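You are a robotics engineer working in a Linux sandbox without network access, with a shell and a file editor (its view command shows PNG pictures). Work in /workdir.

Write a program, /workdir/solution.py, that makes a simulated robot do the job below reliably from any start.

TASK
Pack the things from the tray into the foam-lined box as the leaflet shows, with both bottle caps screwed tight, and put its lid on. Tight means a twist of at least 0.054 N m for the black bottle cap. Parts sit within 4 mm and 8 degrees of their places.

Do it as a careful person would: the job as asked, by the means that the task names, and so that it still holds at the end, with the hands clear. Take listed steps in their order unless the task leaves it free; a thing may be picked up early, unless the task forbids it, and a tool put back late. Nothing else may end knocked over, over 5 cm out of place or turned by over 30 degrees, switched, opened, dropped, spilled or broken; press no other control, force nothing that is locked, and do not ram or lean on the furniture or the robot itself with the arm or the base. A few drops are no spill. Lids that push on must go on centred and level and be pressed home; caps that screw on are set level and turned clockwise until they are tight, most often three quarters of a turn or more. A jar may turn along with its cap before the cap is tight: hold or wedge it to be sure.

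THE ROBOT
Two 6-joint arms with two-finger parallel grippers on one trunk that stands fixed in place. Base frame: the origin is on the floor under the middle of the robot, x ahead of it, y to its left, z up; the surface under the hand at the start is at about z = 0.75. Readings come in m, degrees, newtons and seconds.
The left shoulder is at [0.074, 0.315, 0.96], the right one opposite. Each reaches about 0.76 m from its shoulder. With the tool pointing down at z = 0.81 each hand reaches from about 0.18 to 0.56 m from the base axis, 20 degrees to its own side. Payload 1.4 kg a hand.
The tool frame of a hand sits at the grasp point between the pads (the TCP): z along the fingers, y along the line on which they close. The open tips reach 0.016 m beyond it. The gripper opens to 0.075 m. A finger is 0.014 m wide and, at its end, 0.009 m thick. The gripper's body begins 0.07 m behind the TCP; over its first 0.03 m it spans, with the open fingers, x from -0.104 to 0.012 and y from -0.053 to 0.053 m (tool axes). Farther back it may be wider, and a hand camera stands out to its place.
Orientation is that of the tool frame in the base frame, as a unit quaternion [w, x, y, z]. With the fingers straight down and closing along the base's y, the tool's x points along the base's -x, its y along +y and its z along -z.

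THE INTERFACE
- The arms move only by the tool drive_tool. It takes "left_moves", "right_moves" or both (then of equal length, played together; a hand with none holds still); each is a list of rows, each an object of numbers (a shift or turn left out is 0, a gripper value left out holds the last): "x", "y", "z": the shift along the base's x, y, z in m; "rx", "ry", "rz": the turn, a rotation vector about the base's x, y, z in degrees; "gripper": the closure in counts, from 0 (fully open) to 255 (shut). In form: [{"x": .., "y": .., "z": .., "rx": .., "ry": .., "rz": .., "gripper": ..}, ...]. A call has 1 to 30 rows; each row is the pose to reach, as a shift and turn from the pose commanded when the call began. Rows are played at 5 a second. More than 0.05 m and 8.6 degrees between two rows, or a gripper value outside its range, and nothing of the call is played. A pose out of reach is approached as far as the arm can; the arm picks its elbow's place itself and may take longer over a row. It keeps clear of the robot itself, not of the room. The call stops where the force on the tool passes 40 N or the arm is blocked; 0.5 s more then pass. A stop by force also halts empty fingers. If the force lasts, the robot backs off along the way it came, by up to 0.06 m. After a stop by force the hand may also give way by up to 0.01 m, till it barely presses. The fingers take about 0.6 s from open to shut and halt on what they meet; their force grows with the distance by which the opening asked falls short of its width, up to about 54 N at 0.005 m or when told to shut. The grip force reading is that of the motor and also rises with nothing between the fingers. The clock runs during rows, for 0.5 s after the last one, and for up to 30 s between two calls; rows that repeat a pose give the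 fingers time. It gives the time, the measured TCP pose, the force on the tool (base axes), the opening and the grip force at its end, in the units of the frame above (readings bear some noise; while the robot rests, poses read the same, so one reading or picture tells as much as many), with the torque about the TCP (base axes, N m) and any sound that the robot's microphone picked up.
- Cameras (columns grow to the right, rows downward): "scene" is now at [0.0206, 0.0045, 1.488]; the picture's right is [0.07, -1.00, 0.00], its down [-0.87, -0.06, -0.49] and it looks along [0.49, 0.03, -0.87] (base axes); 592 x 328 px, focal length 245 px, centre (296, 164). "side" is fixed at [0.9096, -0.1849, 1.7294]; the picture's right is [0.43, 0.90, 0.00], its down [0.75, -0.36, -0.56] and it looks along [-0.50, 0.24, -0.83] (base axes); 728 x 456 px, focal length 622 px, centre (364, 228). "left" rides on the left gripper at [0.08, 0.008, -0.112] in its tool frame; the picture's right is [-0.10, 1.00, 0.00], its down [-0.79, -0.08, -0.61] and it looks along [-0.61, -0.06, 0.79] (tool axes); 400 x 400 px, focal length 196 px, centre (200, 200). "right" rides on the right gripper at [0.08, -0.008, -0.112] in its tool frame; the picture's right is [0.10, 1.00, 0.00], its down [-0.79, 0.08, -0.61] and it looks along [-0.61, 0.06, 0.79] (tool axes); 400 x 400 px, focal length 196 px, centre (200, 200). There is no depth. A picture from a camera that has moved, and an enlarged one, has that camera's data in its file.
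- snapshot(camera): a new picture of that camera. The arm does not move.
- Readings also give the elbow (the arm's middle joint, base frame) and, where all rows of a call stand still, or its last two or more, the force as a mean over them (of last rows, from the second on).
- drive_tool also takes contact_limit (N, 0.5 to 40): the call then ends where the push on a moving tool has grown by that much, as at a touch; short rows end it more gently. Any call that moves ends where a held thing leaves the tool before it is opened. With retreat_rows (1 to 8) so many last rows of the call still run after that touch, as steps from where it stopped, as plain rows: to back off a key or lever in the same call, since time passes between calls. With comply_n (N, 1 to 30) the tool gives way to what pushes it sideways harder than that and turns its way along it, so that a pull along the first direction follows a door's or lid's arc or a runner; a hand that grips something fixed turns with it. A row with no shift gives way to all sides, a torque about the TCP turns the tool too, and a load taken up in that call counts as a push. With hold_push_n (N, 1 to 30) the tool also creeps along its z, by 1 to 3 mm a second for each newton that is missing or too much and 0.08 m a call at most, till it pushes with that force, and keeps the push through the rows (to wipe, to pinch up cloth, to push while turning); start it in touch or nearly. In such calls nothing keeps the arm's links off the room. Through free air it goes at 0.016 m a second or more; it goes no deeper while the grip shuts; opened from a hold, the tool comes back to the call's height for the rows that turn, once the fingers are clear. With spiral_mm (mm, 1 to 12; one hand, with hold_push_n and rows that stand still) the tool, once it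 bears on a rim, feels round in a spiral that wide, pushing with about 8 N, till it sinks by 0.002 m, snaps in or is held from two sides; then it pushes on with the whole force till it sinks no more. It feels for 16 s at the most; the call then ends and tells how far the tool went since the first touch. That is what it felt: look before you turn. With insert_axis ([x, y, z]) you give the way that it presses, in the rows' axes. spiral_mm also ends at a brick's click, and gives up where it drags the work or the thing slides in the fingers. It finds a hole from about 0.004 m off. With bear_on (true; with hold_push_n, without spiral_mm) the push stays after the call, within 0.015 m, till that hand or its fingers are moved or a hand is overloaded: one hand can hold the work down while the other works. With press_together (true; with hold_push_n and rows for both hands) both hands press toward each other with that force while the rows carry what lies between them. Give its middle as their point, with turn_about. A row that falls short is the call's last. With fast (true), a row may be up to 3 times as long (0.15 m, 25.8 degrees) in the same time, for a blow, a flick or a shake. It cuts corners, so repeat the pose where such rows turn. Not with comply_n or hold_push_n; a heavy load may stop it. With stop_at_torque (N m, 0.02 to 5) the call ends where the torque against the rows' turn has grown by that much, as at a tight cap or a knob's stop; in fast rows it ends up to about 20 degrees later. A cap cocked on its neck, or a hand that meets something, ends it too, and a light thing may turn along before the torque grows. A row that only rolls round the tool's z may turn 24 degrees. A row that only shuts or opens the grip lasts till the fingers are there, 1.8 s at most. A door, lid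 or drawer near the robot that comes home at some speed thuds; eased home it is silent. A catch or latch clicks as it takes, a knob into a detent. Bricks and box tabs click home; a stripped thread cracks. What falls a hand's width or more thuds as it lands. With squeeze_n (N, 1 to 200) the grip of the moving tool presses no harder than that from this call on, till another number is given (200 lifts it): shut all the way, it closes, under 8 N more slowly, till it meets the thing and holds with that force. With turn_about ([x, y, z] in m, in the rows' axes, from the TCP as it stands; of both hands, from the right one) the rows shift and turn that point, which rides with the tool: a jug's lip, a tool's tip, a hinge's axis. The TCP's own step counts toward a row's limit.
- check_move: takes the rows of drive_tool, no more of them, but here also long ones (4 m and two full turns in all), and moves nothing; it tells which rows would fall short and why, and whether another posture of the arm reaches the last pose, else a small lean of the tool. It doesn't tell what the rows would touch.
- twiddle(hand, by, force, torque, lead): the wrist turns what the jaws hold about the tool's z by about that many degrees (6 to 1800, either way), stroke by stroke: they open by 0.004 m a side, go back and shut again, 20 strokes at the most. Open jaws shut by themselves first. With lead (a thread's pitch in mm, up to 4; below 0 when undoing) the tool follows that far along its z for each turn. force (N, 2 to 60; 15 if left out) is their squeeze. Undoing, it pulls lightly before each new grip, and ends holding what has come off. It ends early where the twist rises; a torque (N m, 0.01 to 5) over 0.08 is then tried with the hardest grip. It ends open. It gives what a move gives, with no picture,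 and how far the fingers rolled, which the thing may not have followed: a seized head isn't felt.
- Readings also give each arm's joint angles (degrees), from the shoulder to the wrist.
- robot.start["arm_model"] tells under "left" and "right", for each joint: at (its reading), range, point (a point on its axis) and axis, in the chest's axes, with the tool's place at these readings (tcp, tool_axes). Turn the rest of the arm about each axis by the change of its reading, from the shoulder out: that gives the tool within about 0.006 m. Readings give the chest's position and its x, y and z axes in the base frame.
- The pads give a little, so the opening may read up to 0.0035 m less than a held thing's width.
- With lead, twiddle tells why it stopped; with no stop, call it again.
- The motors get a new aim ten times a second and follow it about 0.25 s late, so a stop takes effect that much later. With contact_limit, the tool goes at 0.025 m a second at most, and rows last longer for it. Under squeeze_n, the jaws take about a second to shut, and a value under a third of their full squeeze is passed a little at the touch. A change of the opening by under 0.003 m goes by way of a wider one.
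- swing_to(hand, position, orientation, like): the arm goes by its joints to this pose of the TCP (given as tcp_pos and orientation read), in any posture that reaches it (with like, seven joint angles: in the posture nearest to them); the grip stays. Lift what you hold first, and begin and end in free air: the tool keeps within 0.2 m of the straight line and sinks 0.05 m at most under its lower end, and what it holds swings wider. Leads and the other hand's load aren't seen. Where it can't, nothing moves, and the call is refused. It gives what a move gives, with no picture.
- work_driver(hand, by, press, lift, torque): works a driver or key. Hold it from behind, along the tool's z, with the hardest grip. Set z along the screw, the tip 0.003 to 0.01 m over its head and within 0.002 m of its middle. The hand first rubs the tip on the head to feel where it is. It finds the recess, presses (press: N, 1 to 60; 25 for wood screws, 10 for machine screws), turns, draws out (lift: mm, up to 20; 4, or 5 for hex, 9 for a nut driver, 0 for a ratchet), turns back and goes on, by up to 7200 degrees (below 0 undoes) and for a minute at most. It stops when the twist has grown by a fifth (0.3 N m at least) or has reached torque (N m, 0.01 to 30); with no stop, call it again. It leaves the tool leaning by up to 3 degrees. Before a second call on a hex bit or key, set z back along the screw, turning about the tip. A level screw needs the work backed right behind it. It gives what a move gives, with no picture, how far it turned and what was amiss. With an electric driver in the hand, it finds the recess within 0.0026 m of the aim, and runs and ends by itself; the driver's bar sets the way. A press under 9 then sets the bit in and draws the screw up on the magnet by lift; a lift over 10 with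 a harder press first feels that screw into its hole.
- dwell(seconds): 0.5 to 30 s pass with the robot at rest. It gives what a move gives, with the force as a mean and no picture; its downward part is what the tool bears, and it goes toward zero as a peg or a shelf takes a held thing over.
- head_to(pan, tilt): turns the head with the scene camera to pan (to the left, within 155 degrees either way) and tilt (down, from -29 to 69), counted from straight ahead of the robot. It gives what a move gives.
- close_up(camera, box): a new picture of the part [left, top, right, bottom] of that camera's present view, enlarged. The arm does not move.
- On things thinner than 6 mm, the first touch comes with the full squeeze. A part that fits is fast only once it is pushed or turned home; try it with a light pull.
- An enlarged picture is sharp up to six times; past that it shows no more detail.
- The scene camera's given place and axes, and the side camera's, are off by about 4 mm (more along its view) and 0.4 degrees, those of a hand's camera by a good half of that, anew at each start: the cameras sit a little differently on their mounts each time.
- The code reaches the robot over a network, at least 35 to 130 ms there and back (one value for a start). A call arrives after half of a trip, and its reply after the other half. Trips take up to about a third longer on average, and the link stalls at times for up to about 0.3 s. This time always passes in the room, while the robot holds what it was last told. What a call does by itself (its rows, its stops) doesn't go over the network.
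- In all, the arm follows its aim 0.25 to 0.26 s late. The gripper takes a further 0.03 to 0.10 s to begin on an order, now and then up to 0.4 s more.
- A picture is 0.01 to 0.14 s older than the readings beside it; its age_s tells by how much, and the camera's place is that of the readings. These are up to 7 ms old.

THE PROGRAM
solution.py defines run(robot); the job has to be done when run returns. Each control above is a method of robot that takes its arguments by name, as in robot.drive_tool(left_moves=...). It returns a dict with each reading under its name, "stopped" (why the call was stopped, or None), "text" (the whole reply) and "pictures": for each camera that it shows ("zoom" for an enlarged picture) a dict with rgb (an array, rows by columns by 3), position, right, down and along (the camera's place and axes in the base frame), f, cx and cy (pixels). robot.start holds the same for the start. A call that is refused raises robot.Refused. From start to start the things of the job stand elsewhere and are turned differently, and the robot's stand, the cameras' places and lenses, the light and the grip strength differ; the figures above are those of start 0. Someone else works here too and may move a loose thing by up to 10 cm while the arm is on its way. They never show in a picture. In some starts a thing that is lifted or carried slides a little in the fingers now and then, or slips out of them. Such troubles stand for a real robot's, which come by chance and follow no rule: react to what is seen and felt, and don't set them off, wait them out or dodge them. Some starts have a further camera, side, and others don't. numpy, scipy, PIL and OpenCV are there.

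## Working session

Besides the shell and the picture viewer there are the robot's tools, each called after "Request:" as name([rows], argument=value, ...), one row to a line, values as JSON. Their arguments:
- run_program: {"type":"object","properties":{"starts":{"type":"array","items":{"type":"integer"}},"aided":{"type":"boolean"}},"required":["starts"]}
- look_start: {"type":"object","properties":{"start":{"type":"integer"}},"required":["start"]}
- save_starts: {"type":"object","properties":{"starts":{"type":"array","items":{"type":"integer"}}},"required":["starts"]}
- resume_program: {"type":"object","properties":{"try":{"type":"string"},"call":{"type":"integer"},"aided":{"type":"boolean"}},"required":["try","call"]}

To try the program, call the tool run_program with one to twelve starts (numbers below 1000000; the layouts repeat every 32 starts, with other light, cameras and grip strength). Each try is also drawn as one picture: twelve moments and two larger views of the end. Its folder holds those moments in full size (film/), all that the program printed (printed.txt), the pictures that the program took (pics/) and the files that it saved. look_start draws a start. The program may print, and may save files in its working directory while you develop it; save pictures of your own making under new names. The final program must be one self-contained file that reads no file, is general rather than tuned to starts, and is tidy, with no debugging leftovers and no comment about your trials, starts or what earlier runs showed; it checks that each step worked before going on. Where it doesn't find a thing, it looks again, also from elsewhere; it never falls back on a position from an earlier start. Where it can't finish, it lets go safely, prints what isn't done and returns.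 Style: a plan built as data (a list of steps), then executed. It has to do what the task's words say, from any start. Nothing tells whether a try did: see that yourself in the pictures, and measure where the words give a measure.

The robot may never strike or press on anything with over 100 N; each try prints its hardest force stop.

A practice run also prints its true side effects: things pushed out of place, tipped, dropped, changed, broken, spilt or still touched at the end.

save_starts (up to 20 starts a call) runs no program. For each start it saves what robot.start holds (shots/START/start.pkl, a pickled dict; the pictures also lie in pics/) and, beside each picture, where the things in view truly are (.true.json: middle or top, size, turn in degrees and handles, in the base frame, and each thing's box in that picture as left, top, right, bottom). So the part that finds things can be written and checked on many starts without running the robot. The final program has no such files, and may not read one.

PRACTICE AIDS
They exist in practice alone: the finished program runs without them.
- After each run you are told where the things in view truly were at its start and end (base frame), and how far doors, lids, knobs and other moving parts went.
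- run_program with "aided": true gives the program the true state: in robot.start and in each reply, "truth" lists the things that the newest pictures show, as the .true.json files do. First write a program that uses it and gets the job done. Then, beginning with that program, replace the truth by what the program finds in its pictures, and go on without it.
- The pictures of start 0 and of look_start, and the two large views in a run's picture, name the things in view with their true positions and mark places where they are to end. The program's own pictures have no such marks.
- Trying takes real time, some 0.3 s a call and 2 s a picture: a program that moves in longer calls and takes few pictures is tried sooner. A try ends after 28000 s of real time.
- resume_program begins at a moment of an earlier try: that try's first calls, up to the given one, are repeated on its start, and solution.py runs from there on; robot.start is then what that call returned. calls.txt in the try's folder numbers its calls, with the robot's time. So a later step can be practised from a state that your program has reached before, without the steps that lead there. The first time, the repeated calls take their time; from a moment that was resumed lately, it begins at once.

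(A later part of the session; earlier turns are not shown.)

View /workdir/runs/037_start219/film.png

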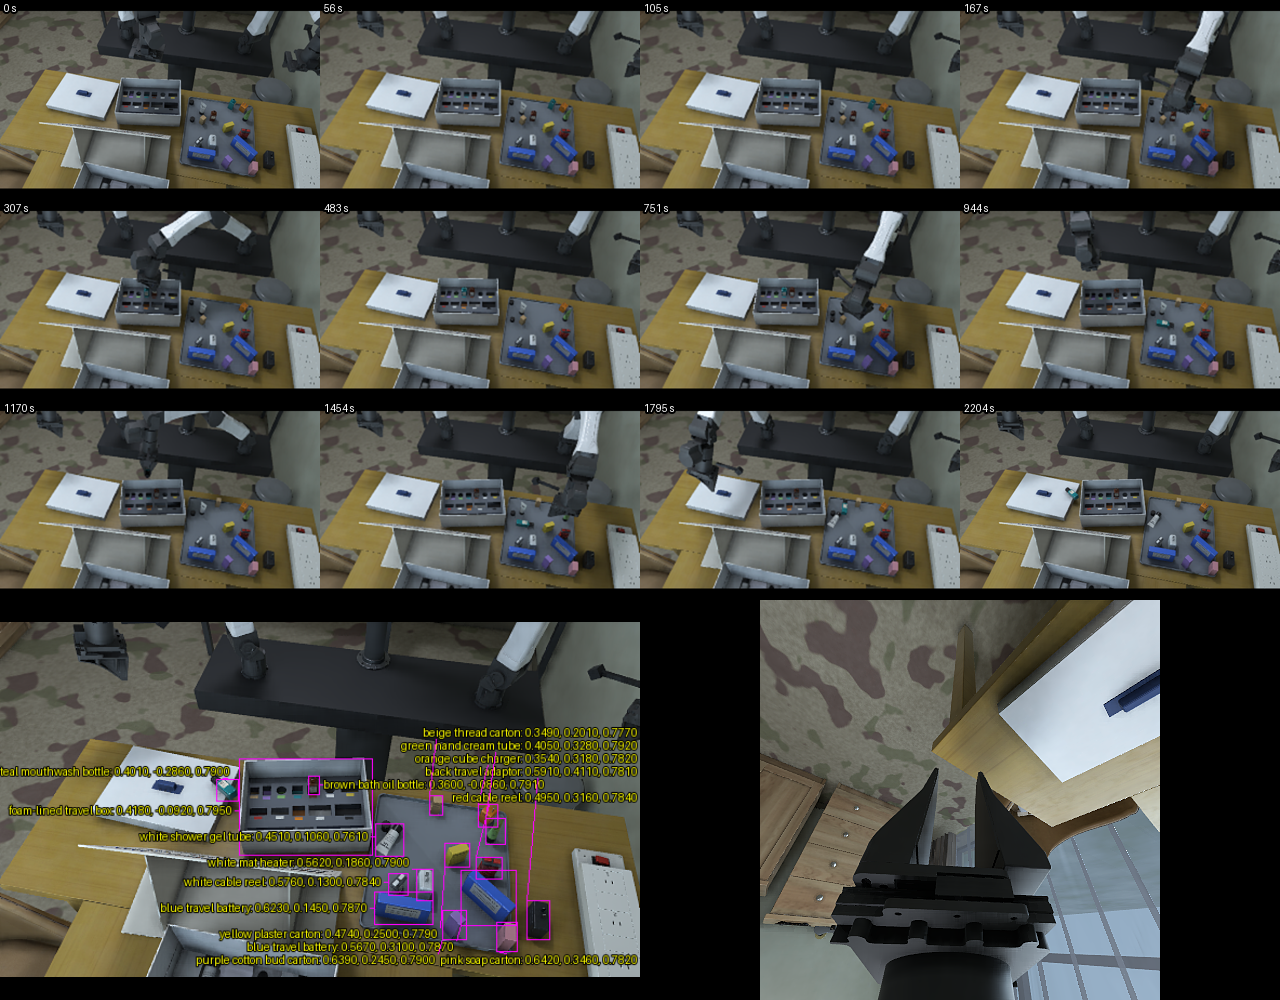

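```bash
cd /workdir && awk -F'[][ ]' '$2>=400 && $2<=1000' runs/037_start219/log.txt | grep -v -E "seek|around box|spot|  box " | cut -c1-170 | head -150
```

```text
[400 854s 218c]  sight 0.83 96 [0.3 0.1 0.0 | -0.1 0.2 -0.6]
[403 858s 218c]  hold 0.79 0.77 40 [0.2 0.0 -0.0 | -0.0 0.0 -0.0] [0.3 -0.3 -0.8 | -0.3 0.1 -0.0] 1
[406 863s 218c]  at [-1.9 -0.8 2.2 | -0.2 0.3 0.0]
[407 864s 218c]  in [2.7 1.4 2.1 | 0.4 -0.7 0.0] [ 0.3 -1.   2. ]
[408 864s 218c]  rests 0.75 44 [2.5 1.7 0.1 | 0.5 -0.7 -0.1] [0.0 -0.4 0.1 | 0.0 -0.0 0.0]
[411 868s 218c]  in [-0.1 -0.4 0.1 | 0.1 -0.1 0.0] [ 0.5 -0.5  3.3]
[412 868s 219c]  rests 0.72 44 [-0.2 0.8 -0.0 | 0.4 0.0 -0.0] [-0.4 -0.0 -0.0 | 0.3 0.1 -0.0]
[415 872s 219c]  in [-1.2 -1.4 -3.2 | 0.0 -0.0 0.3] [-1.3  5.2 -0.6]
[416 872s 219c]  rests 0.73 39 [-1.6 -0.2 0.0 | -0.2 0.3 0.3] [0.4 0.8 0.0 | -0.3 0.2 0.0]
[419 876s 219c]  in [-0.4 -1.3 -1.7 | -0.2 0.2 -0.2] [-0.5  0.9 -0.1]
[420 876s 219c]  rests 0.62 44 [-0.0 -0.9 -0.0 | -0.3 0.5 -0.3] [0.1 0.4 -0.0 | -0.2 0.1 -0.0]
[423 881s 219c]  in [0.5 -0.4 -2.0 | -0.2 -0.1 -0.0] [ 0.6 -0.7  0.9]
[424 881s 219c]  rests 0.59 48 [0.3 2.1 -0.0 | -0.3 0.0 0.0] [0.2 0.5 -0.0 | -0.2 0.0 -0.0]
[427 885s 219c]  in [0.9 -0.9 0.5 | -0.1 0.0 0.3] [ 0.4 -0.5  2.2]
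[428 885s 220c]  rests 0.59 50 [-0.7 -0.1 -0.0 | -0.1 0.2 0.2] [0.0 -0.0 -0.0 | -0.1 0.0 -0.0]
[431 888s 220c]  in [0.0 -0.4 -0.8 | 0.1 0.0 -0.1] [-0.7 -0.8  3.6]
[432 888s 220c]  rests 0.55 38 [0.7 -0.2 0.0 | 0.3 0.1 -0.1] [-0.7 -1.5 0.0 | 0.0 -0.0 0.0]
[435 892s 220c]  in [-0.4 -1.5 0.2 | 0.0 -0.1 -0.1] [-0.4 -1.7  2.9]
[436 892s 220c]  rests 0.53 38 [-1.6 0.5 0.0 | 0.1 0.0 -0.1] [0.0 -0.0 0.0 | 0.0 0.0 -0.0]
[439 896s 220c]  in [0.8 -1.6 0.4 | -0.2 0.1 0.1] [ 0.2 -2.   3.3]
[440 896s 220c]  rests 0.55 49 [1.5 -0.2 -0.0 | -0.2 0.1 0.2] [0.7 1.5 -0.0 | -0.1 -0.0 -0.0]
[443 900s 220c]  in [0.6 -0.6 0.6 | -0.2 -0.2 -0.3] [ 1.1 -1.7  3.7]
[444 900s 221c]  rests 0.58 39 [1.5 0.7 0.0 | -0.1 -0.1 -0.2] [0.2 -1.6 0.0 | 0.0 -0.0 -0.0]
[447 904s 221c]  in [0.2 -2.6 -0.1 | -0.3 -0.1 -0.1] [-1.   1.5  3.2]
[448 904s 221c]  rests 0.58 39 [-1.5 -1.2 -0.0 | -0.1 0.0 0.0] [0.1 -0.0 -0.0 | 0.0 0.0 -0.0]
[451 908s 221c]  in [0.3 -2.8 -0.0 | -0.2 -0.1 -0.1] [-1.2  1.9  2.2]
[452 908s 221c]  rests 0.55 41 [2.1 -1.6 -0.0 | -0.0 0.0 0.1] [-0.1 0.0 -0.0 | 0.0 0.0 0.0]
[455 912s 221c]  in [-0.8 -1.1 -0.4 | -0.2 -0.3 0.0] [-0.7 -0.3  2.5]
[456 912s 221c]  rests 0.53 45 [-0.8 1.2 -0.0 | -0.1 -0.1 0.0] [-0.2 -0.3 -0.0 | -0.1 0.1 0.0]
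[458 914s 221c] TROUBLE screw on the teal bottle's cap Trouble('the cap does not go into its place') enter:2036<insert:2043<deliver:1917<pack:1888<screw_on:2194
[458 914s 221c] == screw on the teal bottle's cap 2
[461 917s 222c]  hold 0.64 0.63 44 [-0.5 0.2 -0.1 | -0.2 -0.0 0.0] [-0.2 -0.0 1.9 | -4.5 -0.2 0.0] 1
[466 928s 222c]  set down [5.0 2.7 18.0 | 0.7 -1.3 0.1] [-1.9  2.  12.8]
[471 934s 222c]  sight 0.58 42 [0.6 1.6 -0.0 | -0.0 0.0 0.1]
[479 955s 227c] follow [-23.4 6.6 0.3 | 0.1 -0.0 3.1]
[486 976s 242c] cap teal cap left final cost 4.8 slant 0 tilt -0 [ 0.   0.  23.6] [ 1. -0.  0.]
[489 1000s 242c]  sight 0.48 58 [1.9 -0.5 -0.1 | 0.0 -0.0 -0.0]
[493 1003s 242c]  sight 0.4 60 [-1.5 -0.6 0.1 | 0.0 -0.0 -0.1]
[494 1005s 242c]  down [0.4 -0.2 -1.5 | -0.5 -0.3 -0.4] [-0.9 -0.4  0.4]
[498 1007s 242c]  last sight 0.36 61 [0.8 0.4 -0.2 | -0.0 0.1 0.0]
[499 1008s 243c]  grip 0.02 0.020622053116575258 [0.2 -0.4 0.6 | 0.1 0.3 0.1] [0.3 0.4 0.3]
[502 1011s 243c]  hold 0.3 0.36 43 [0.1 0.6 -0.4 | 0.1 -0.0 0.0] [0.1 1.2 -0.7 | 4.9 -0.0 0.0] 1
[502 1011s 243c]  opening 0.02
[505 1016s 243c]  hold 0.39 0.43 50 [0.0 0.3 -0.2 | 0.0 0.0 -0.0] [-0.1 5.1 -3.5 | -1.5 0.0 0.0] 1
[506 1016s 243c]  sight 0.2 161 [-0.6 0.1 0.0 | -0.1 -0.1 0.2]
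[506 1016s 243c] TROUBLE screw on the teal bottle's cap Lost('the teal bottle is not where it was') sight:1726<deliver:1909<pack:1888<screw_on:2194<attempt:2312
[506 1016s 243c] == screw on the teal bottle's cap 2
[507 1016s 244c]  hold 0.25 0.39 43 [0.1 0.3 -0.2 | -0.1 -0.0 -0.0] [0.3 -1.2 2.5 | -1.4 -0.0 -0.0] 1
[513 1028s 244c]  set down [1.0 0.0 -0.5 | -0.0 -0.1 0.1] [ 0.3 -0.1  2.1]
[517 1032s 244c]  sight 0.48 58 [-0.2 -0.3 -0.1 | -0.0 -0.0 -0.0]
[525 1054s 248c] follow [0.6 0.3 0.3 | -0.0 -0.0 -0.1]
[561 1140s 254c] tray 0.82 826 [-0.5 2.5 0.8 | 0.1 0.1 -0.5]
[561 1140s 265c] cap teal cap left final cost 4.8 slant 0 tilt 0 [ 0.   0.  23.6] [ 1. -0.  0.]
[563 1157s 265c]  sight 0.51 56 [0.9 -0.9 -0.1 | -0.0 0.0 0.2]
[567 1160s 265c]  sight 0.4 59 [-0.2 -0.6 0.0 | 0.0 0.0 0.1]
[568 1161s 266c]  down [-0.6 -0.2 -0.9 | -0.0 0.1 0.1] [ 0.  -0.4  0. ]
[569 1161s 266c]  last sight 0.34 60 [0.2 0.1 -0.0 | -0.0 0.0 -0.0]
[570 1162s 266c]  grip 0.0199 0.020622053116575258 [0.4 -0.4 1.2 | 0.0 0.3 0.0] [-0.2 -0.1  0.9]
[573 1166s 266c]  hold 0.27 0.34 41 [0.0 0.8 -0.5 | -0.2 -0.0 0.0] [0.2 -0.7 1.2 | 0.0 -0.0 -0.0] 1
[573 1166s 266c]  opening 0.0199
[576 1170s 266c]  hold 0.29 0.41 43 [-0.2 0.3 -0.2 | -0.0 -0.0 0.0] [-0.1 -6.1 7.0 | 0.5 0.0 0.0] 1
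[577 1170s 266c]  sight 0.25 159 [0.1 -2.0 -0.1 | 0.5 0.0 0.3]
[577 1170s 266c] TROUBLE screw on the teal bottle's cap Lost('the teal bottle is not where it was') sight:1726<deliver:1909<pack:1888<screw_on:2194<attempt:2312
[577 1170s 266c] == screw on the teal bottle's cap 2
[578 1170s 266c]  hold 0.23 0.34 42 [-0.1 -0.6 0.4 | -0.0 0.0 -0.0] [-0.1 1.9 0.1 | -0.0 0.0 0.0] 1
[583 1181s 267c]  set down [-0.6 -0.2 0.0 | -0.0 -0.0 -0.0] [-1.3  0.1  1.6]
[587 1185s 267c]  sight 0.47 56 [-1.0 1.0 -0.1 | -0.0 -0.0 -0.1]
[595 1207s 270c] follow [0.1 0.1 0.3 | -0.1 -0.1 0.1]
[630 1293s 276c] tray 0.82 932 [1.9 0.3 0.5 | 0.0 -0.0 0.0]
[630 1293s 288c] cap teal cap left final cost 4.8 slant 0 tilt 0 [ 0.   0.  23.6] [ 1. -0.  0.]
[632 1310s 288c]  sight 0.47 56 [-0.4 -0.1 0.1 | -0.0 -0.0 0.3]
[636 1313s 288c]  sight 0.35 58 [-0.1 1.0 -0.2 | -0.0 0.0 -0.0]
[636 1313s 288c] TROUBLE screw on the teal bottle's cap Lost('the cap is not where it was') sight:1726<reach_round:1957<pick:1966<pack:1887<screw_on:2194
[636 1313s 288c] == screw on the teal bottle's cap 2
[646 1338s 292c] follow [0.2 -0.2 0.2 | -0.0 0.0 -0.1]
[680 1429s 297c] tray 0.84 658 [-0.4 1.3 -1.6 | 0.0 -0.0 0.1]
[687 1456s 309c] confirm cap [(0.6, 54), (0.67, 53), (0.62, 56)] [0.472 0.166 0.765]
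[687 1456s 322c] cap teal cap left rest cost 47.7 slant 30 tilt -0 [-15.155   0.     17.85 ] [ 0. -1.  0.]
[690 1476s 322c]  sight 0.65 73 [-0.2 0.1 -1.6 | 0.3 -0.0 0.0]
[694 1479s 323c]  sight 0.61 52 [-0.1 -0.4 -0.3 | -0.0 -0.0 0.0]
[695 1481s 323c]  down [-0.4 -0.7 -0.7 | 0.3 -0.1 -0.1] [0.8 0.  0.6]
[696 1481s 323c]  last sight 0.0 0 [0.0 0.0 0.0 | 0.0 -0.0 -0.0]
[697 1482s 323c]  grip 0.0196 0.020622053116575258 [1.1 1.0 0.4 | -0.4 0.3 -0.2] [ 0.7 -0.2  2.2]
[700 1485s 323c]  hold 0.69 0.74 47 [0.6 -0.1 0.5 | 0.0 -0.0 -0.0] [0.2 -0.1 1.5 | -0.2 -0.0 -0.0] 1
[700 1485s 323c]  opening 0.0196
[702 1491s 323c]  hold 0.86 0.87 46 [0.6 -0.0 0.4 | 0.1 0.1 -0.0] [0.3 -0.1 0.8 | 0.2 0.9 -0.0] 1
[707 1498s 324c]  set down [-0.6 0.9 -0.4 | 0.2 0.3 0.2] [-1.7  1.1  6.5]
[711 1502s 324c]  sight 0.62 75 [-0.1 1.8 -1.2 | 1.1 -0.0 -0.0]
[711 1502s 333c] cap teal cap right final cost 44.7 slant 30 tilt -0 [-15.155   0.     17.85 ] [0. 1. 0.]
[715 1524s 334c]  sight 0.68 54 [0.4 -0.5 2.6 | -0.4 0.0 -0.0]
[717 1524s 334c]  around white tube 0.24 0.25 109
[717 1524s 334c] TROUBLE screw on the teal bottle's cap Lost('the white tube is not where it was') check_around:1749<reach_round:1954<pick:1966<pack:1887<screw_on:2194
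[717 1524s 334c] == screw on the teal bottle's cap 2
[725 1544s 338c] follow [-0.2 -0.1 0.2 | -0.0 -0.0 0.1]
[761 1631s 344c] tray 0.83 790 [-1.9 -1.2 0.2 | 0.1 0.1 0.1]
[768 1677s 377c] confirm white tube [(0.35, 131), (0.41, 124), (0.46, 125)] [0.423 0.116 0.767]
[775 1710s 394c] confirm white tube [(0.49, 114), (0.52, 111), (0.51, 111)] [0.489 0.09  0.764]
[775 1710s 404c] cap teal cap right final cost 44.7 slant 30 tilt -0 [-15.155   0.     17.85 ] [0. 1. 0.]
[779 1734s 404c]  sight 0.65 54 [0.2 -0.0 -0.3 | -0.1 0.0 0.0]
[782 1736s 404c]  sight 0.64 54 [0.1 0.2 -0.3 | 0.1 -0.0 -0.0]
[783 1737s 404c]  down [-0.6 -0.1 -0.1 | -0.0 -0.1 0.3] [-0.1 -2.   1.2]
[784 1737s 404c]  last sight 0.63 54 [0.1 -0.4 0.8 | 0.1 0.0 0.0]
[785 1739s 404c]  grip 0.02 0.020622053116575258 [-0.6 0.5 0.8 | -0.2 -0.0 -0.1] [-0.8 -0.6  0.9]
[788 1742s 405c]  hold 0.54 0.52 29 [-0.0 0.1 -0.2 | -0.1 -0.0 0.0] [0.0 0.0 -0.3 | -0.1 0.1 0.0] 1
[788 1742s 405c]  opening 0.02
[790 1748s 405c]  hold 0.71 0.77 34 [0.0 -0.1 -0.0 | -0.1 -0.0 -0.0] [1.3 0.3 0.1 | -0.0 -2.8 0.1] 1
[791 1748s 405c]  sight 0.3 98 [0.6 0.3 0.3 | -0.0 0.2 -0.0]
[791 1748s 405c] TROUBLE screw on the teal bottle's cap Lost('the teal bottle is not where it was') sight:1726<deliver:1909<pack:1888<screw_on:2194<attempt:2312
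[791 1748s 405c] == screw on the teal bottle's cap 2
[792 1748s 406c]  hold 0.51 0.61 30 [-0.0 0.4 -0.1 | -0.1 -0.0 0.0] [0.9 0.1 0.2 | 0.0 -0.4 0.0] 1
[798 1762s 406c]  set down [0.3 -1.8 -1.2 | -0.0 0.3 -0.6] [0.  0.  0.8]
[802 1766s 406c]  sight 0.64 54 [0.1 -1.5 -0.6 | -0.1 -0.0 -0.0]
[809 1783s 410c] follow [-0.3 1.4 0.8 | 0.2 -0.1 0.0]
[844 1867s 415c] tray 0.79 937 [2.6 1.7 -0.6 | -0.0 -0.0 0.0]
[844 1867s 425c] cap teal cap right final cost 44.4 slant 30 tilt -0 [-15.155   0.     17.85 ] [0. 1. 0.]
[848 1891s 426c]  sight 0.66 54 [0.2 -0.4 -0.1 | -0.5 -0.0 -0.0]
[851 1893s 426c]  sight 0.63 54 [-0.0 0.0 -0.6 | -0.2 -0.0 -0.0]
[852 1895s 426c]  down [0.4 -0.7 0.8 | -0.3 0.2 -0.2] [-0.2 -0.1  0.5]
[856 1897s 426c]  last sight 0.61 54 [0.2 -0.2 0.1 | 0.0 0.0 -0.0]
[857 1898s 426c]  grip 0.0198 0.020622053116575258 [0.3 2.2 -0.1 | -0.3 -0.1 -0.2] [-0.4 -0.6  0.4]
[860 1901s 426c]  hold 0.51 0.57 29 [-0.0 -0.0 -1.1 | -0.2 -0.0 0.0] [-1.2 0.1 -0.6 | -0.1 -4.5 0.0] 1
[860 1901s 426c]  opening 0.0198
[863 1908s 427c]  hold 0.73 0.8 30 [-0.1 0.1 -0.3 | 0.0 0.0 0.0] [-1.0 0.0 -0.6 | -0.2 -2.1 0.0] 1
[864 1908s 427c]  sight 0.27 94 [0.3 0.4 0.2 | -0.0 0.1 0.1]
[864 1908s 427c] TROUBLE screw on the teal bottle's cap Lost('the teal bottle is not where it was') sight:1726<deliver:1909<pack:1888<screw_on:2194<attempt:2312
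[864 1908s 427c] == screw on the teal bottle's cap 2
[865 1908s 427c]  hold 0.47 0.6 30 [0.1 0.3 -0.8 | 0.0 -0.1 0.0] [-2.0 0.1 -0.6 | -0.1 1.1 0.0] 1
[871 1922s 428c]  set down [-0.8 -1.7 -1.1 | -0.0 0.5 -0.7] [-0.1  1.3 -0.2]
[875 1926s 428c]  sight 0.65 55 [0.1 -1.9 -0.6 | -1.0 0.0 0.0]
[883 1944s 431c] follow [-0.5 1.2 0.3 | 0.2 -0.0 0.1]
[918 2036s 437c] tray 0.84 653 [-1.2 -1.9 1.9 | 0.0 -0.0 -0.0]
[918 2036s 454c] cap teal cap right rest cost 14.0 slant 30 tilt 0 [-15.155   0.     17.85 ] [ 0. -1.  0.]
[922 2066s 455c]  sight 0.69 68 [-0.2 -0.7 -2.9 | -1.5 -0.0 0.0]
[926 2068s 455c]  sight 0.7 70 [-0.9 -0.2 -0.6 | -0.1 -0.0 -0.0]
[927 2070s 455c]  down [-0.6 0.3 -1.0 | -0.0 -0.2 0.0] [0.  0.  0.6]
[928 2070s 455c]  last sight 0.66 70 [-0.8 -0.3 -0.3 | -0.0 -0.0 -0.0]
[929 2071s 455c]  grip 0.0196 0.020622053116575258 [1.0 -1.1 1.6 | 0.3 0.2 -0.1] [-0.2 -0.4  0.9]
[932 2074s 455c]  hold 0.72 0.8 43 [-0.0 -0.2 0.1 | 0.0 0.1 -0.0] [-1.8 -0.1 3.9 | -0.1 -0.3 -0.0] 1
[932 2074s 455c]  opening 0.0196
[935 2080s 455c]  hold 0.82 0.86 43 [0.1 -0.2 -0.1 | -0.1 0.1 -0.0] [-1.0 -0.1 2.8 | -0.0 -0.7 -0.0] 1
[940 2087s 456c]  set down [-0.9 -0.3 -1.3 | -0.1 0.4 0.1] [-2.  -1.3  6.7]
[944 2092s 456c]  sight 0.69 72 [0.0 -0.7 1.0 | -0.3 -0.0 0.0]
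[944 2092s 469c] cap teal cap right rest cost 9.9 slant 60 tilt -0 [-8.75   0.    24.255] [ 0. -1.  0.]
[946 2107s 469c]  sight 0.68 71 [-0.6 0.3 -1.0 | -0.3 -0.0 0.0]
[949 2109s 469c]  sight 0.75 56 [-0.6 -0.0 -0.6 | -0.1 -0.1 -0.0]
[950 2111s 469c]  down [-0.9 0.3 0.0 | 0.1 -0.2 0.1] [-0.7  0.1  1.2]
[951 2111s 469c]  last sight 0.65 24 [-0.2 -0.1 0.1 | 0.0 -0.0 0.0]
[952 2112s 469c]  grip 0.0194 0.020622053116575258 [0.6 0.2 0.5 | -0.1 0.0 0.2] [ 0.4 -0.1  1.1]
[955 2115s 469c]  hold 0.88 0.86 15 [-1.2 -0.3 0.0 | 0.0 -0.1 -0.0] [-0.7 -0.1 -0.6 | 0.4 -2.0 -0.2] 1
[955 2115s 469c]  opening 0.0194
```

```bash
cd /workdir && ls && wc -l src/*.py && cp -r src src_v7 && cat src/75_work.py
```

```text
__pycache__
aided.py
build.py
colours.pkl
dev.py
e1.py
e10.py
e11.py
e12.py
e2.py
e20.py
e21.py
e22.py
e3.py
errs.npy
final.py
final_solution.py
fitted.pkl
harness.py
k0.py
kit.py
lib.py
m103.pkl
mont.py
o1.txt
o2.txt
pics
rep.py
rr.py
runs
sets.pkl
sf.py
shots
solution.py
src
src_v1
src_v2
src_v3
src_v4
src_v5
src_v6
start0
sub.py
t1.py
t10.py
t100.py
t101.py
t102.py
t103.py
t11.py
t12.py
t13.py
t14.py
t15.py
t16.py
t17.py
t18.py
t19.py
t2.py
t20.py
t21.py
t22.py
t23.py
t24.py
t25.py
t26.py
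t27.py
t3.py
t30.py
t31.py
t32.py
t33.py
t34.py
t35.py
t4.py
t40.py
t41.py
t42.py
t43.py
t44.py
t45.py
t46.py
t47.py
t48.py
t5.py
t50.py
t51.py
t52.py
t53.py
t54.py
t55.py
t56.py
t57.py
t58.py
t59.py
t6.py
t60.py
t61.py
t62.py
t63.py
t64.py
t65.py
t66.py
t67.py
t68.py
t69.py
t7.py
t70.py
t71.py
t72.py
t73.py
t74.py
t75.py
t8.py
t80.py
t81.py
t82.py
t83.py
t84.py
t85.py
t86.py
t87.py
t88.py
t89.py
t9.py
t90.py
t91.py
t92.py
t93.py
t94.py
t95.py
t96.py
t97.py
t98.py
t99.py
truth.py
v
v008.pkl
vis0.py
   168 src/10_geo.py
    98 src/20_shape.py
   112 src/30_cat.py
   234 src/40_see.py
    42 src/45_room.py
    86 src/50_arm.py
   240 src/55_move.py
   226 src/60_plan.py
   163 src/62_find.py
   382 src/70_job.py
   378 src/75_work.py
   202 src/80_run.py
    20 src/99_dev.py
  2351 total
# ---------------------------------------------------------------- carrying parts

SQUEEZE, FIRM_SQUEEZE = 30, 50  # N
HEAVY = ('battery', 'adaptor', 'heater', 'lid')
PROBE = 0.014                   # how far a part is sent into its place, to feel whether it enters
HOPS = 13                       # how often a part that meets the rim is tried again, ever farther to the side
LID_PRESS = 0.018               # how far the hand is sent past the lid's seat; the soft arm makes that about 9 N


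class Packer(Bench):
    errand = None   # the place that the carried part is meant for, and the room that it is to leave free
    source = None   # its pose when it was taken, and that of the tool
    awkward = frozenset()   # the kinds of part that need a finer choice of grasps, and less room

    def seats(self, name):
        """The poses at which a part may be let go in its place, and what each costs."""
        place = PLACES[name]
        if place.kind == 'cap':
            yaws = np.arange(0, 360, 30) * DEG
            return self.box @ shift(place.x, place.y, place.floor) @ turn(Z, yaws), 0 * yaws
        if name == 'lid':
            poses = self.box @ shift(z=place.floor) @ turn(Z, [0, np.pi])
            return poses, 2.0 * (poses[:, :3, X] @ self.lid.pose[:3, X] < 0)
        ways = [(0, 0, 0), (0.007, 0, 0.4)] + [(0.012, 0, 1)] * (place.kind in self.awkward)
        if abs(place.y) > 0.04:
            ways += [(0.011, np.sign(place.y) * tilt * DEG, 0.5 + 0.15 * tilt) for tilt in (4, 8)]
        poses = [shift(place.x, place.y, place.floor + drop) @ turn(X, tilt) @ turn(Z, yaw)
                 for drop, tilt, _ in ways for yaw in (0, np.pi)]
        return self.box @ np.array(poses), np.repeat([cost for *_, cost in ways], 2)

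    def bottle_for(self, cap):
        return self.packed(cap.replace('cap', 'bottle'))

    def rests(self, part, keep_free=()):
        """The free poses on the tray and the lid at which a part may be set down, and what each costs."""
        if part is self.lid:
            return self.lid_place[None], np.zeros(1)
        others = [other.body for other in self.parts if other not in (part, self.lid)]
        others += [(self.box, BOX.solids), (self.lid.pose, LID.solids[1:]), self.leaflet(), *keep_free]
        upright = part.pose[Z, Z] > 0.7
        on_tray = resting_places(part.shape, self.tray @ shift(z=TRAY_FLOOR * MM), (0.157, 0.137), others, upright)
        on_lid = resting_places(part.shape, self.lid.pose @ shift(z=LID_TOP * MM), (0.13, 0.09), others, upright)
        return np.concatenate([on_tray[0], on_lid[0]]), np.r_[on_tray[1], on_lid[1] + 0.8]

    def least_room(self, part):
        return TIGHT_ROOM if part.kind in self.awkward else LEAST_ROOM

    def plan(self, part, place, keep_free=(), without=()):
        """The next carry of a part toward its place (with none: aside) or, if it is held, the rest of this carry."""
        arms, holder, fine = list(self.arms.values()), self.holder_of(part), part.kind in self.awkward
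        grasps, obstacles, least = grasps_for(part.kind, fine), self.obstacles(part, *without), self.least_room(part)
        if holder:
            grasps = Grasps(np.concatenate([grasps.tools, [inverse(holder.held)]]),
                            np.r_[grasps.widths, holder.opening], np.r_[grasps.costs, 3])

        def costs_at(pose):
            return np.concatenate([station_costs(arm, pose, grasps, obstacles, least) for arm in arms])

        def rests():
            poses, prices = self.rests(part, keep_free)
            return poses, prices, rough_costs(arms, part.shape, poses, grasps, least)

        if holder:
            take = np.full((len(arms), len(grasps.costs)), np.inf)
            take[arms.index(holder), -1] = -3
        else:
            take = costs_at(part.pose)
        if place is None:
            ends, leave = [None], np.zeros((1, take.size))
        else:
            ends, prices = self.seats(place)
            leave = np.array([costs_at(end) + self.view_costs(part, end, grasps) for end in ends]) + prices[:, None]
        leg = first_leg(arms, grasps, take.ravel(), leave, ends, rests, costs_at, bool(place))
        cost, up = leg.cost if leg else np.inf, part.pose[Z, :3]
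        if not holder and part is not self.lid and abs(up).max() > 0.95 and take.min() > 0.7:
            askew = askew_grasps(part.kind, fine, tuple(up.round()))
            carries = 2.5 if up[Z] > 0.95 else 5.5
            for arm in arms:
                costs = station_costs(arm, part.pose, askew, obstacles, least) + askew.costs
                costs += carries * CARRY_COST + leave.min()
                if costs.min(initial=np.inf) < cost:
                    cost, best = costs.min(), costs.argmin()
                    leg = Leg(arm, askew.tools[best], askew.widths[best], None, False, cost)
        return leg

    def view_costs(self, part, end, grasps):
        """What it costs, for each arm and grasp, that the camera would see a place at a flat angle or behind a wall."""
        mouth = inverse(self.box) @ shift(z=0.02) @ end
        eyes = np.concatenate([(mouth @ grasps.tools @ arm.model.mount)[:, :3, 3] for arm in self.arms.values()])
        blind = hidden(eyes, mouth[:3, 3], box_shape().solids[:4], 0)
        return 0.8 * blind + (1 if part.kind == 'cap' else 0.3) * flatness(eyes - mouth[:3, 3]) ** 2

    def choose(self, place):
        """The next carry for a place: its part, its errand and its leg."""
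        kind = PLACES[place].kind
        options = [(part, (place, ()), leg) for part in self.loose(kind) if (leg := self.plan(part, place))]
        options = options or [option for part in self.loose(kind) if (option := self.clear_way(part, place))]
        if options:
            return min(options, key=lambda option: option[2].cost)
        if kind in self.awkward:
            raise Trouble(f'no way was found to pack the {place}')
        self.awkward |= {kind}
        LOG('awkward', kind)
        return self.choose(place)

    def clear_way(self, part, place):
        """A carry that takes away one of the loose parts that keep the hand from this one."""
        near = sorted(set(self.loose()) - {part, self.lid}, key=lambda other: gap(other.pose, part.pose)[0])
        for without in [*([other] for other in near[:6]), *itertools.combinations(near[:5], 2), near]:
            leg = self.plan(part, place, (), without)
            if leg is None:
                continue
            hand = [(leg.arm.above(part.pose @ leg.grasp, height), open_hand(leg.width)) for height in (0, 0.03)]
            for other in without:
                if clearance(other.shape.solids, other.pose, hand)[0] < 0.006:
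                    aside = self.plan(other, None, hand)
                    if aside:
                        return other, (None, hand), aside
        return None

    def pack(self, *places):
        """Puts parts into these places, one after the other."""
        for _ in range(10 * len(places)):
            waiting = [place for place in places if not self.packed(place)]
            if not waiting:
                return
            arm, leg = self.holder(), None
            if not arm:
                for part in self.loose(PLACES[waiting[0]].kind):
                    if part.kind in PRINTED and part.unread:
                        self.read_print(part)
                part, self.errand, leg = self.choose(waiting[0])
                arm = leg.arm
                t = part.pose @ leg.grasp  # dev
                LOG(part.kind, self.errand[0], arm.side, 'final' if leg.final else 'askew' if leg.end is None else 'rest', 'cost %.1f slant %.0f tilt %.0f' % (leg.cost, np.arccos(np.clip(-t[2, 2], -1, 1)) / DEG, np.arcsin(t[2, 1]) / DEG), leg.grasp[:3, 3] / MM, leg.grasp[:3, 1])
                self.pick(arm, part, leg)
            self.deliver(arm, leg)
        raise Trouble(f'the {waiting[0]} does not get to its place')

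    def deliver(self, arm, leg):
        """Takes the part in a hand to its place or to a resting place."""
        part, arrived = arm.part, False
        for _ in range(5):
            if leg is None or not self.still_fits(arm, leg):
                leg, arrived = self.plan(part, *self.errand) or self.way_back(arm), False
                LOG(' replanned', leg.final, leg.cost)
            if arrived:
                break
            self.hover(arm, leg.end @ inverse(arm.held))
            part.pose, before = arm.tool @ arm.held, self.box
            view = arm.look(np.vstack([part.corners, leg.end[:3, 3]]), 0.07)
            self.check_hold(arm, view)
            if leg.final:
                self.check_box([view], leg.end, spread(0.5, (4, 4, 2)))
                leg.end = self.box @ inverse(before) @ leg.end
                if part.kind == 'cap':
                    bottle = self.bottle_for(self.errand[0])
                    self.sight(arm, bottle, (0.5, 0.5, 2), (0.8, 0.8, 0.4), 0.02)
                    leg.end[:2, 3] = apply(bottle.pose, (0, 0, bottle.shape.high[Z]))[0, :2]
            else:
                self.check_around(arm)
            arrived = True
        else:
            raise Trouble(f'the {part.kind} keeps moving in the fingers')
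        if leg.final:
            self.insert(arm, self.errand[0], inverse(self.box) @ leg.end)
        else:
            self.set_down(arm, leg.end)

    def can_leave(self, arm, pose):
        """Whether a hand can leave its part at a pose, as the part now sits in the fingers."""
        hold = Grasps(inverse(arm.held)[None], np.array([arm.opening]), np.zeros(1))
        return station_costs(arm, pose, hold, self.obstacles(), self.least_room(arm.part) - 1.4 * MM)[0] < np.inf

    def still_fits(self, arm, leg):
        return leg.end is not None and (leg.cost == np.inf or self.can_leave(arm, leg.end))

    def way_back(self, arm):
        """A leg that takes the part in a hand to where it was taken, or else to any resting place.

        If the hand can set it square on none of these, it goes back as it hangs.
        """
        part, (source, tool) = arm.part, self.source
        poses, prices = self.rests(part)
        ends = poses[np.argsort(reach_costs(arm, poses @ inverse(arm.held)) + prices)[:150]]
        outside = clearance(part.shape.solids, source, [(self.box, BOX.solids)])[0] > 0
        for end in [source, *ends] if outside else ends:
            if arm.shyness(end @ inverse(arm.held)) < 1 and self.can_leave(arm, end):
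                return Leg(arm, inverse(arm.held), arm.opening, end, False, 0)
        sunk = np.ptp(apply(np.array([source, tool @ arm.held]), part.shape.corners)[..., Z].min(1))
        return Leg(arm, inverse(arm.held), arm.opening, shift(z=sunk) @ tool @ arm.held, False, np.inf)

    def hover(self, arm, tool, opening=None):
        with arm.trying(tool):
            self.call(arm).travel(arm.above(tool, LIFT), self.surroundings(), opening)
            if not arm.settle(arm.above(tool, LIFT), 0.004):
                raise Trouble(f'the {arm.side} hand does not get where it is sent')

    def reach_round(self, arm, part, grasp, width):
        """Brings the open fingers round a part, looking at it on the way down."""
        self.hover(arm, part.pose @ grasp, width + 2 * FINGER_GAP)
        self.sight(arm, part, (0.3, 0.3, 3), (4, 4, 1), 0.02)
        self.check_around(arm)
        arm.column(part.pose @ grasp, 0.03)
        arm.settle(arm.above(part.pose @ grasp, 0.03), 0.002)
        self.sight(arm, part, (0.3, 0.3, 1), (1, 1, 0.7))
        tool = part.pose @ grasp
        arm.column(tool, 0, 0.01, gain=0)
        LOG(' down', D(tool, arm.tool), arm.force)
        if arm.tool[Z, 3] > tool[Z, 3] + 0.007 or not arm.settle(tool, 0.0015):
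            arm.mishaps.append(tool)
            raise Trouble(f'the fingers did not get round the {part.kind}')

    def pick(self, arm, part, leg):
        self.reach_round(arm, part, leg.grasp, leg.width)
        found = self.locate(part, [arm.look(part.corners)], 0.3, 0.5)
        LOG(' last sight', round(found.support, 2), found.count, D(part.pose, found.pose))
        part.pose, tool = found.pose if found.support > 0.4 else part.pose, arm.tool
        arm.grip(0, FIRM_SQUEEZE if part.kind in HEAVY else SQUEEZE)
        LOG(' grip', arm.opening, leg.width, D(tool, arm.tool), arm.force)
        if arm.empty:
            arm.mishaps.append(tool)
            raise Lost(f'the fingers missed the {part.kind}')
        shares = (1, 0.7, 0.4, 0) if leg.end is None else (1,)
        arm.taken = [squared(inverse(arm.tool) @ part.pose, part.kind, share) for share in shares]
        arm.part, arm.held, self.source = part, arm.taken[0], (part.pose, arm.tool)
        arm.rise()
        self.look_at_hold(arm)
        LOG(' opening', arm.opening)

    def check_hold(self, arm, view):
        """Brings up to date how a part sits in the fingers. The more it has moved, the clearer that has to show."""
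        part, pads, screens = arm.part, shift(*PADS), self.screens()
        if arm.empty:
            raise Lost(f'the {part.kind} has slipped out of the fingers')

        def best(holds, turns, shifts):
            sigma = spread(turns, shifts)
            fits = [fit(part.shape, arm.tool @ held, [view], lever(inverse(held) @ pads) @ sigma, screens)
                    for held in holds]
            return max(fits, key=lambda one: one.merit)

        if len(arm.taken) > 1:
            arm.taken = [inverse(arm.tool) @ best(arm.taken, 3, 2).pose]
        found, down = best(arm.taken, 0.8, 0.7), unit(arm.tool[Z, :3] * [-1, 0, -1])
        swung = [pads @ turn(Y, angle * DEG) @ inverse(pads) @ shift(*down * way) @ arm.taken[0]
                 for way in (0, 0.012, 0.024) for angle in range(-60, 61, 20)]
        searches = [(arm.taken, 1, 0.18)] if part.kind == 'cap' else [(arm.taken, 1, 0.08), (swung, 0.7, 0.12)]
        for holds, below, gain in searches:
            if found.support < below:
                moved = best(holds, (1, 6.5, 1), (4.5, 0.7, 4.5))
                LOG(' hold', round(found.support, 2), round(moved.support, 2), found.count, D(arm.taken[0], inverse(arm.tool) @ found.pose), D(arm.taken[0], inverse(arm.tool) @ moved.pose), len(holds))
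                if moved.merit > found.merit + gain:
                    found, arm.taken = moved, [inverse(arm.tool) @ moved.pose] + arm.taken * (holds is swung)
        SHOW(view, part.shape, found.pose)
        part.pose, arm.held = found.pose, inverse(arm.tool) @ found.pose

    def look_at_hold(self, arm):
        self.check_hold(arm, arm.look(apply(arm.tool @ arm.held, arm.part.shape.corners), 0.03))

    def enter(self, arm, mouth, probe):
        """Gets the part in a hand some way past the mouth of its place; gives the tool's pose at that mouth."""
        if not arm.ease(self.box @ mouth @ inverse(arm.held), 0.028, 0.018):
            raise Trouble(f'something is in the way of the {arm.part.kind}')
        view, before = self.look_at_mouth(arm, mouth), arm.held
        self.check_hold(arm, view)
        if np.greater(gap(before, arm.held), (0.014, 9 * DEG)).any():
            raise Trouble(f'the {arm.part.kind} has moved in the fingers')
        self.check_box([view], self.box @ mouth, spread(0.3, 1.5))
        tool = self.box @ mouth @ inverse(arm.held)
        arm.ease(tool, 0.012, 0.008, 0.004)
        LOG(' at', D(self.box @ mouth, arm.tool @ arm.held))
        sight = (inverse(self.box @ mouth) @ view.pose)[:3, 3] @ mouth[:3, :3].T
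        toward, stretch = turn(Z, np.arctan2(sight[Y], sight[X])), np.clip(1.5 * flatness(sight), 1, 3)
        for hop in range(HOPS):
            arm.column(tool, -probe, 0.005, gain=0)
            LOG(' in', D(self.box @ mouth, arm.tool @ arm.held), arm.force)
            if arm.tool[Z, 3] < tool[Z, 3] - 0.6 * probe:
                return tool
            along, across = 0.55 * MM * np.sqrt(hop) * np.array([np.cos(2.4 * hop), np.sin(2.4 * hop)])
            aside = apply(toward, (along * stretch, across, 0))[0]
            blocked, tool = tool, self.corrected(arm, tool, shift(*aside) @ mouth)
            arm.column(blocked, 0.016, gain=0)
            arm.column(tool, 0.006, 0.004, gain=0)
        raise Trouble(f'the {arm.part.kind} does not go into its place')

    def insert(self, arm, name, seat):
        """Lowers the part in a hand into its place, to a pose in the box's frame, and lets it go."""
        part, place = arm.part, PLACES[name]
        depth = place.mouth - seat[Z, 3]
        with arm.trying(self.box @ seat @ inverse(arm.held)):
            tool = self.enter(arm, shift(z=depth) @ seat, min(depth, PROBE))
        if part is self.lid:
            arm.column(tool, -depth - LID_PRESS, 0.004, gain=0)
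            LOG(' pressed', D(self.box @ seat, arm.tool @ arm.held), arm.force, TEXT(arm.text))
        if depth > PROBE:
            arm.column(tool, -depth, 0.004, gain=0)
            LOG(' down to', D(self.box @ seat, arm.tool @ arm.held), arm.force)
        part.pose = arm.tool @ arm.held
        self.release(arm)
        view = arm.look(part.corners, 0.03)
        self.check_box([view], part.pose, spread(0.4, (2.5, 2.5, 1.5)))
        self.check_seat(arm, part, name, standing(*seat[:2, 3], place.floor, yaw_of(seat)), [view])

    def look_at_mouth(self, arm, mouth):
        part = arm.part
        part.pose = arm.tool @ arm.held
        return arm.look(np.vstack([part.corners, apply(self.box @ mouth, part.shape.corners[::2])]), 0.03)

    def corrected(self, arm, tool, mouth):
        """A better aim for a hand whose part has come to rest on the rim of its place.

        That the part touches the rim tells its distance from the camera, so one picture shows how far off it is.
        """
        part, view = arm.part, self.look_at_mouth(arm, mouth)
        if arm.empty:
            raise Lost(f'the {part.kind} has slipped out of the fingers')
        box = self.fit_box([view], self.box @ mouth, spread(0.5, (2, 2, 3)))
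        resting = shift(z=(box @ mouth - part.pose)[Z, 3]) @ part.pose
        found = fit(part.shape, resting, [view], spread(25 * np.linalg.norm(part.shape.size), (2.5, 2.5, 0.5)),
                    self.screens())
        SHOW(view, part.shape, found.pose)
        LOG(' rests', round(found.support, 2), found.count, D(box @ mouth, found.pose), D(resting, found.pose))
        arm.held = inverse(arm.tool) @ found.pose
        arm.taken, miss = [arm.held], to_step(inverse(box @ mouth) @ found.pose)
        tool = self.box @ mouth @ to_pose(-miss * [0.6, 0.6, 0.6, 0.85, 0.85, 0]) @ inverse(self.box @ mouth) @ tool
        return shift(z=(self.box @ mouth - tool @ arm.held)[Z, 3]) @ tool

    def seat_fit(self, part, place, home, views):
        """How a part shows in its place: at home or, if the views clearly say so, caught on the way there."""
        depth, blockers = place.mouth - place.floor, self.blockers(part)
        tilts = np.minimum(0.6 * depth / part.shape.size[[Y, X]] / DEG, (4, 8))
        seated = fit(part.shape, home, views, spread(1.5, (1, 1, 2)), blockers)
        sigma = spread((*tilts, 2), (2.5, 2, 0.2 * depth / MM))
        stuck = max((fit(part.shape, shift(z=share * depth) @ home, views, sigma, blockers) for share in (0.4, 0.9)),
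                    key=lambda one: one.support)
        found = stuck if stuck.support > seated.support + 0.07 else seated
        LOG(' seated', part.kind, round(seated.support, 2), round(stuck.support, 2), seated.count, D(home, seated.pose), D(home, stuck.pose))
        SHOW(views[0], part.shape, found.pose)
        high = (apply(found.pose, part.shape.corners) - apply(home, part.shape.corners))[:, Z].max()
        return found, found.support > 0.45 and high < (0.003 if part is self.lid else 0.005)

    def check_seat(self, arm, part, name, home, views):
        """Counts a part as packed if it has settled at a pose in the box's frame; in doubt it looks from all sides."""
        place, home = PLACES[name], self.box @ home
        found, sits = self.seat_fit(part, place, home, views)
        if not sits:
            part.pose, part.place = shift(z=(place.mouth - place.floor) / 2) @ home, None
            views = self.study(arm, part)
            for view in views:
                view.pose = self.box @ inverse(self.fit_box([view], home, spread(0.4, 2))) @ view.pose
            found, sits = self.seat_fit(part, place, home, views)
        if not sits:
            part.pose = found.pose
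            if found.support < 0.45:
                self.forget(part)
            raise Trouble(f'the {part.kind} is not in its place')
        part.pose, part.place = home, name

    def release(self, arm):
        arm.grip(arm.opening + 2 * FINGER_GAP + 1 * MM)
        arm.part = None
        arm.rise()

    def set_down(self, arm, pose):
        """Lets the part in a hand go where it comes to rest, at a pose or a little above it."""
        part, tool = arm.part, pose @ inverse(arm.held)
        if arm.ease(tool, 0.028, 0.016, 0.008):
            arm.column(tool, -0.005, 0.004, gain=0)
        LOG(' set down', D(pose, arm.tool @ arm.held), arm.force)
        if arm.tool[Z, 3] > tool[Z, 3] + 0.04:
            arm.mishaps.append(tool)
            raise Trouble(f'something is in the way of the {part.kind}')
        part.pose = pose
        self.release(arm)
        self.sight(arm, part, (0.3, 0.3, 3), (3, 3, 1), 0.02)
```

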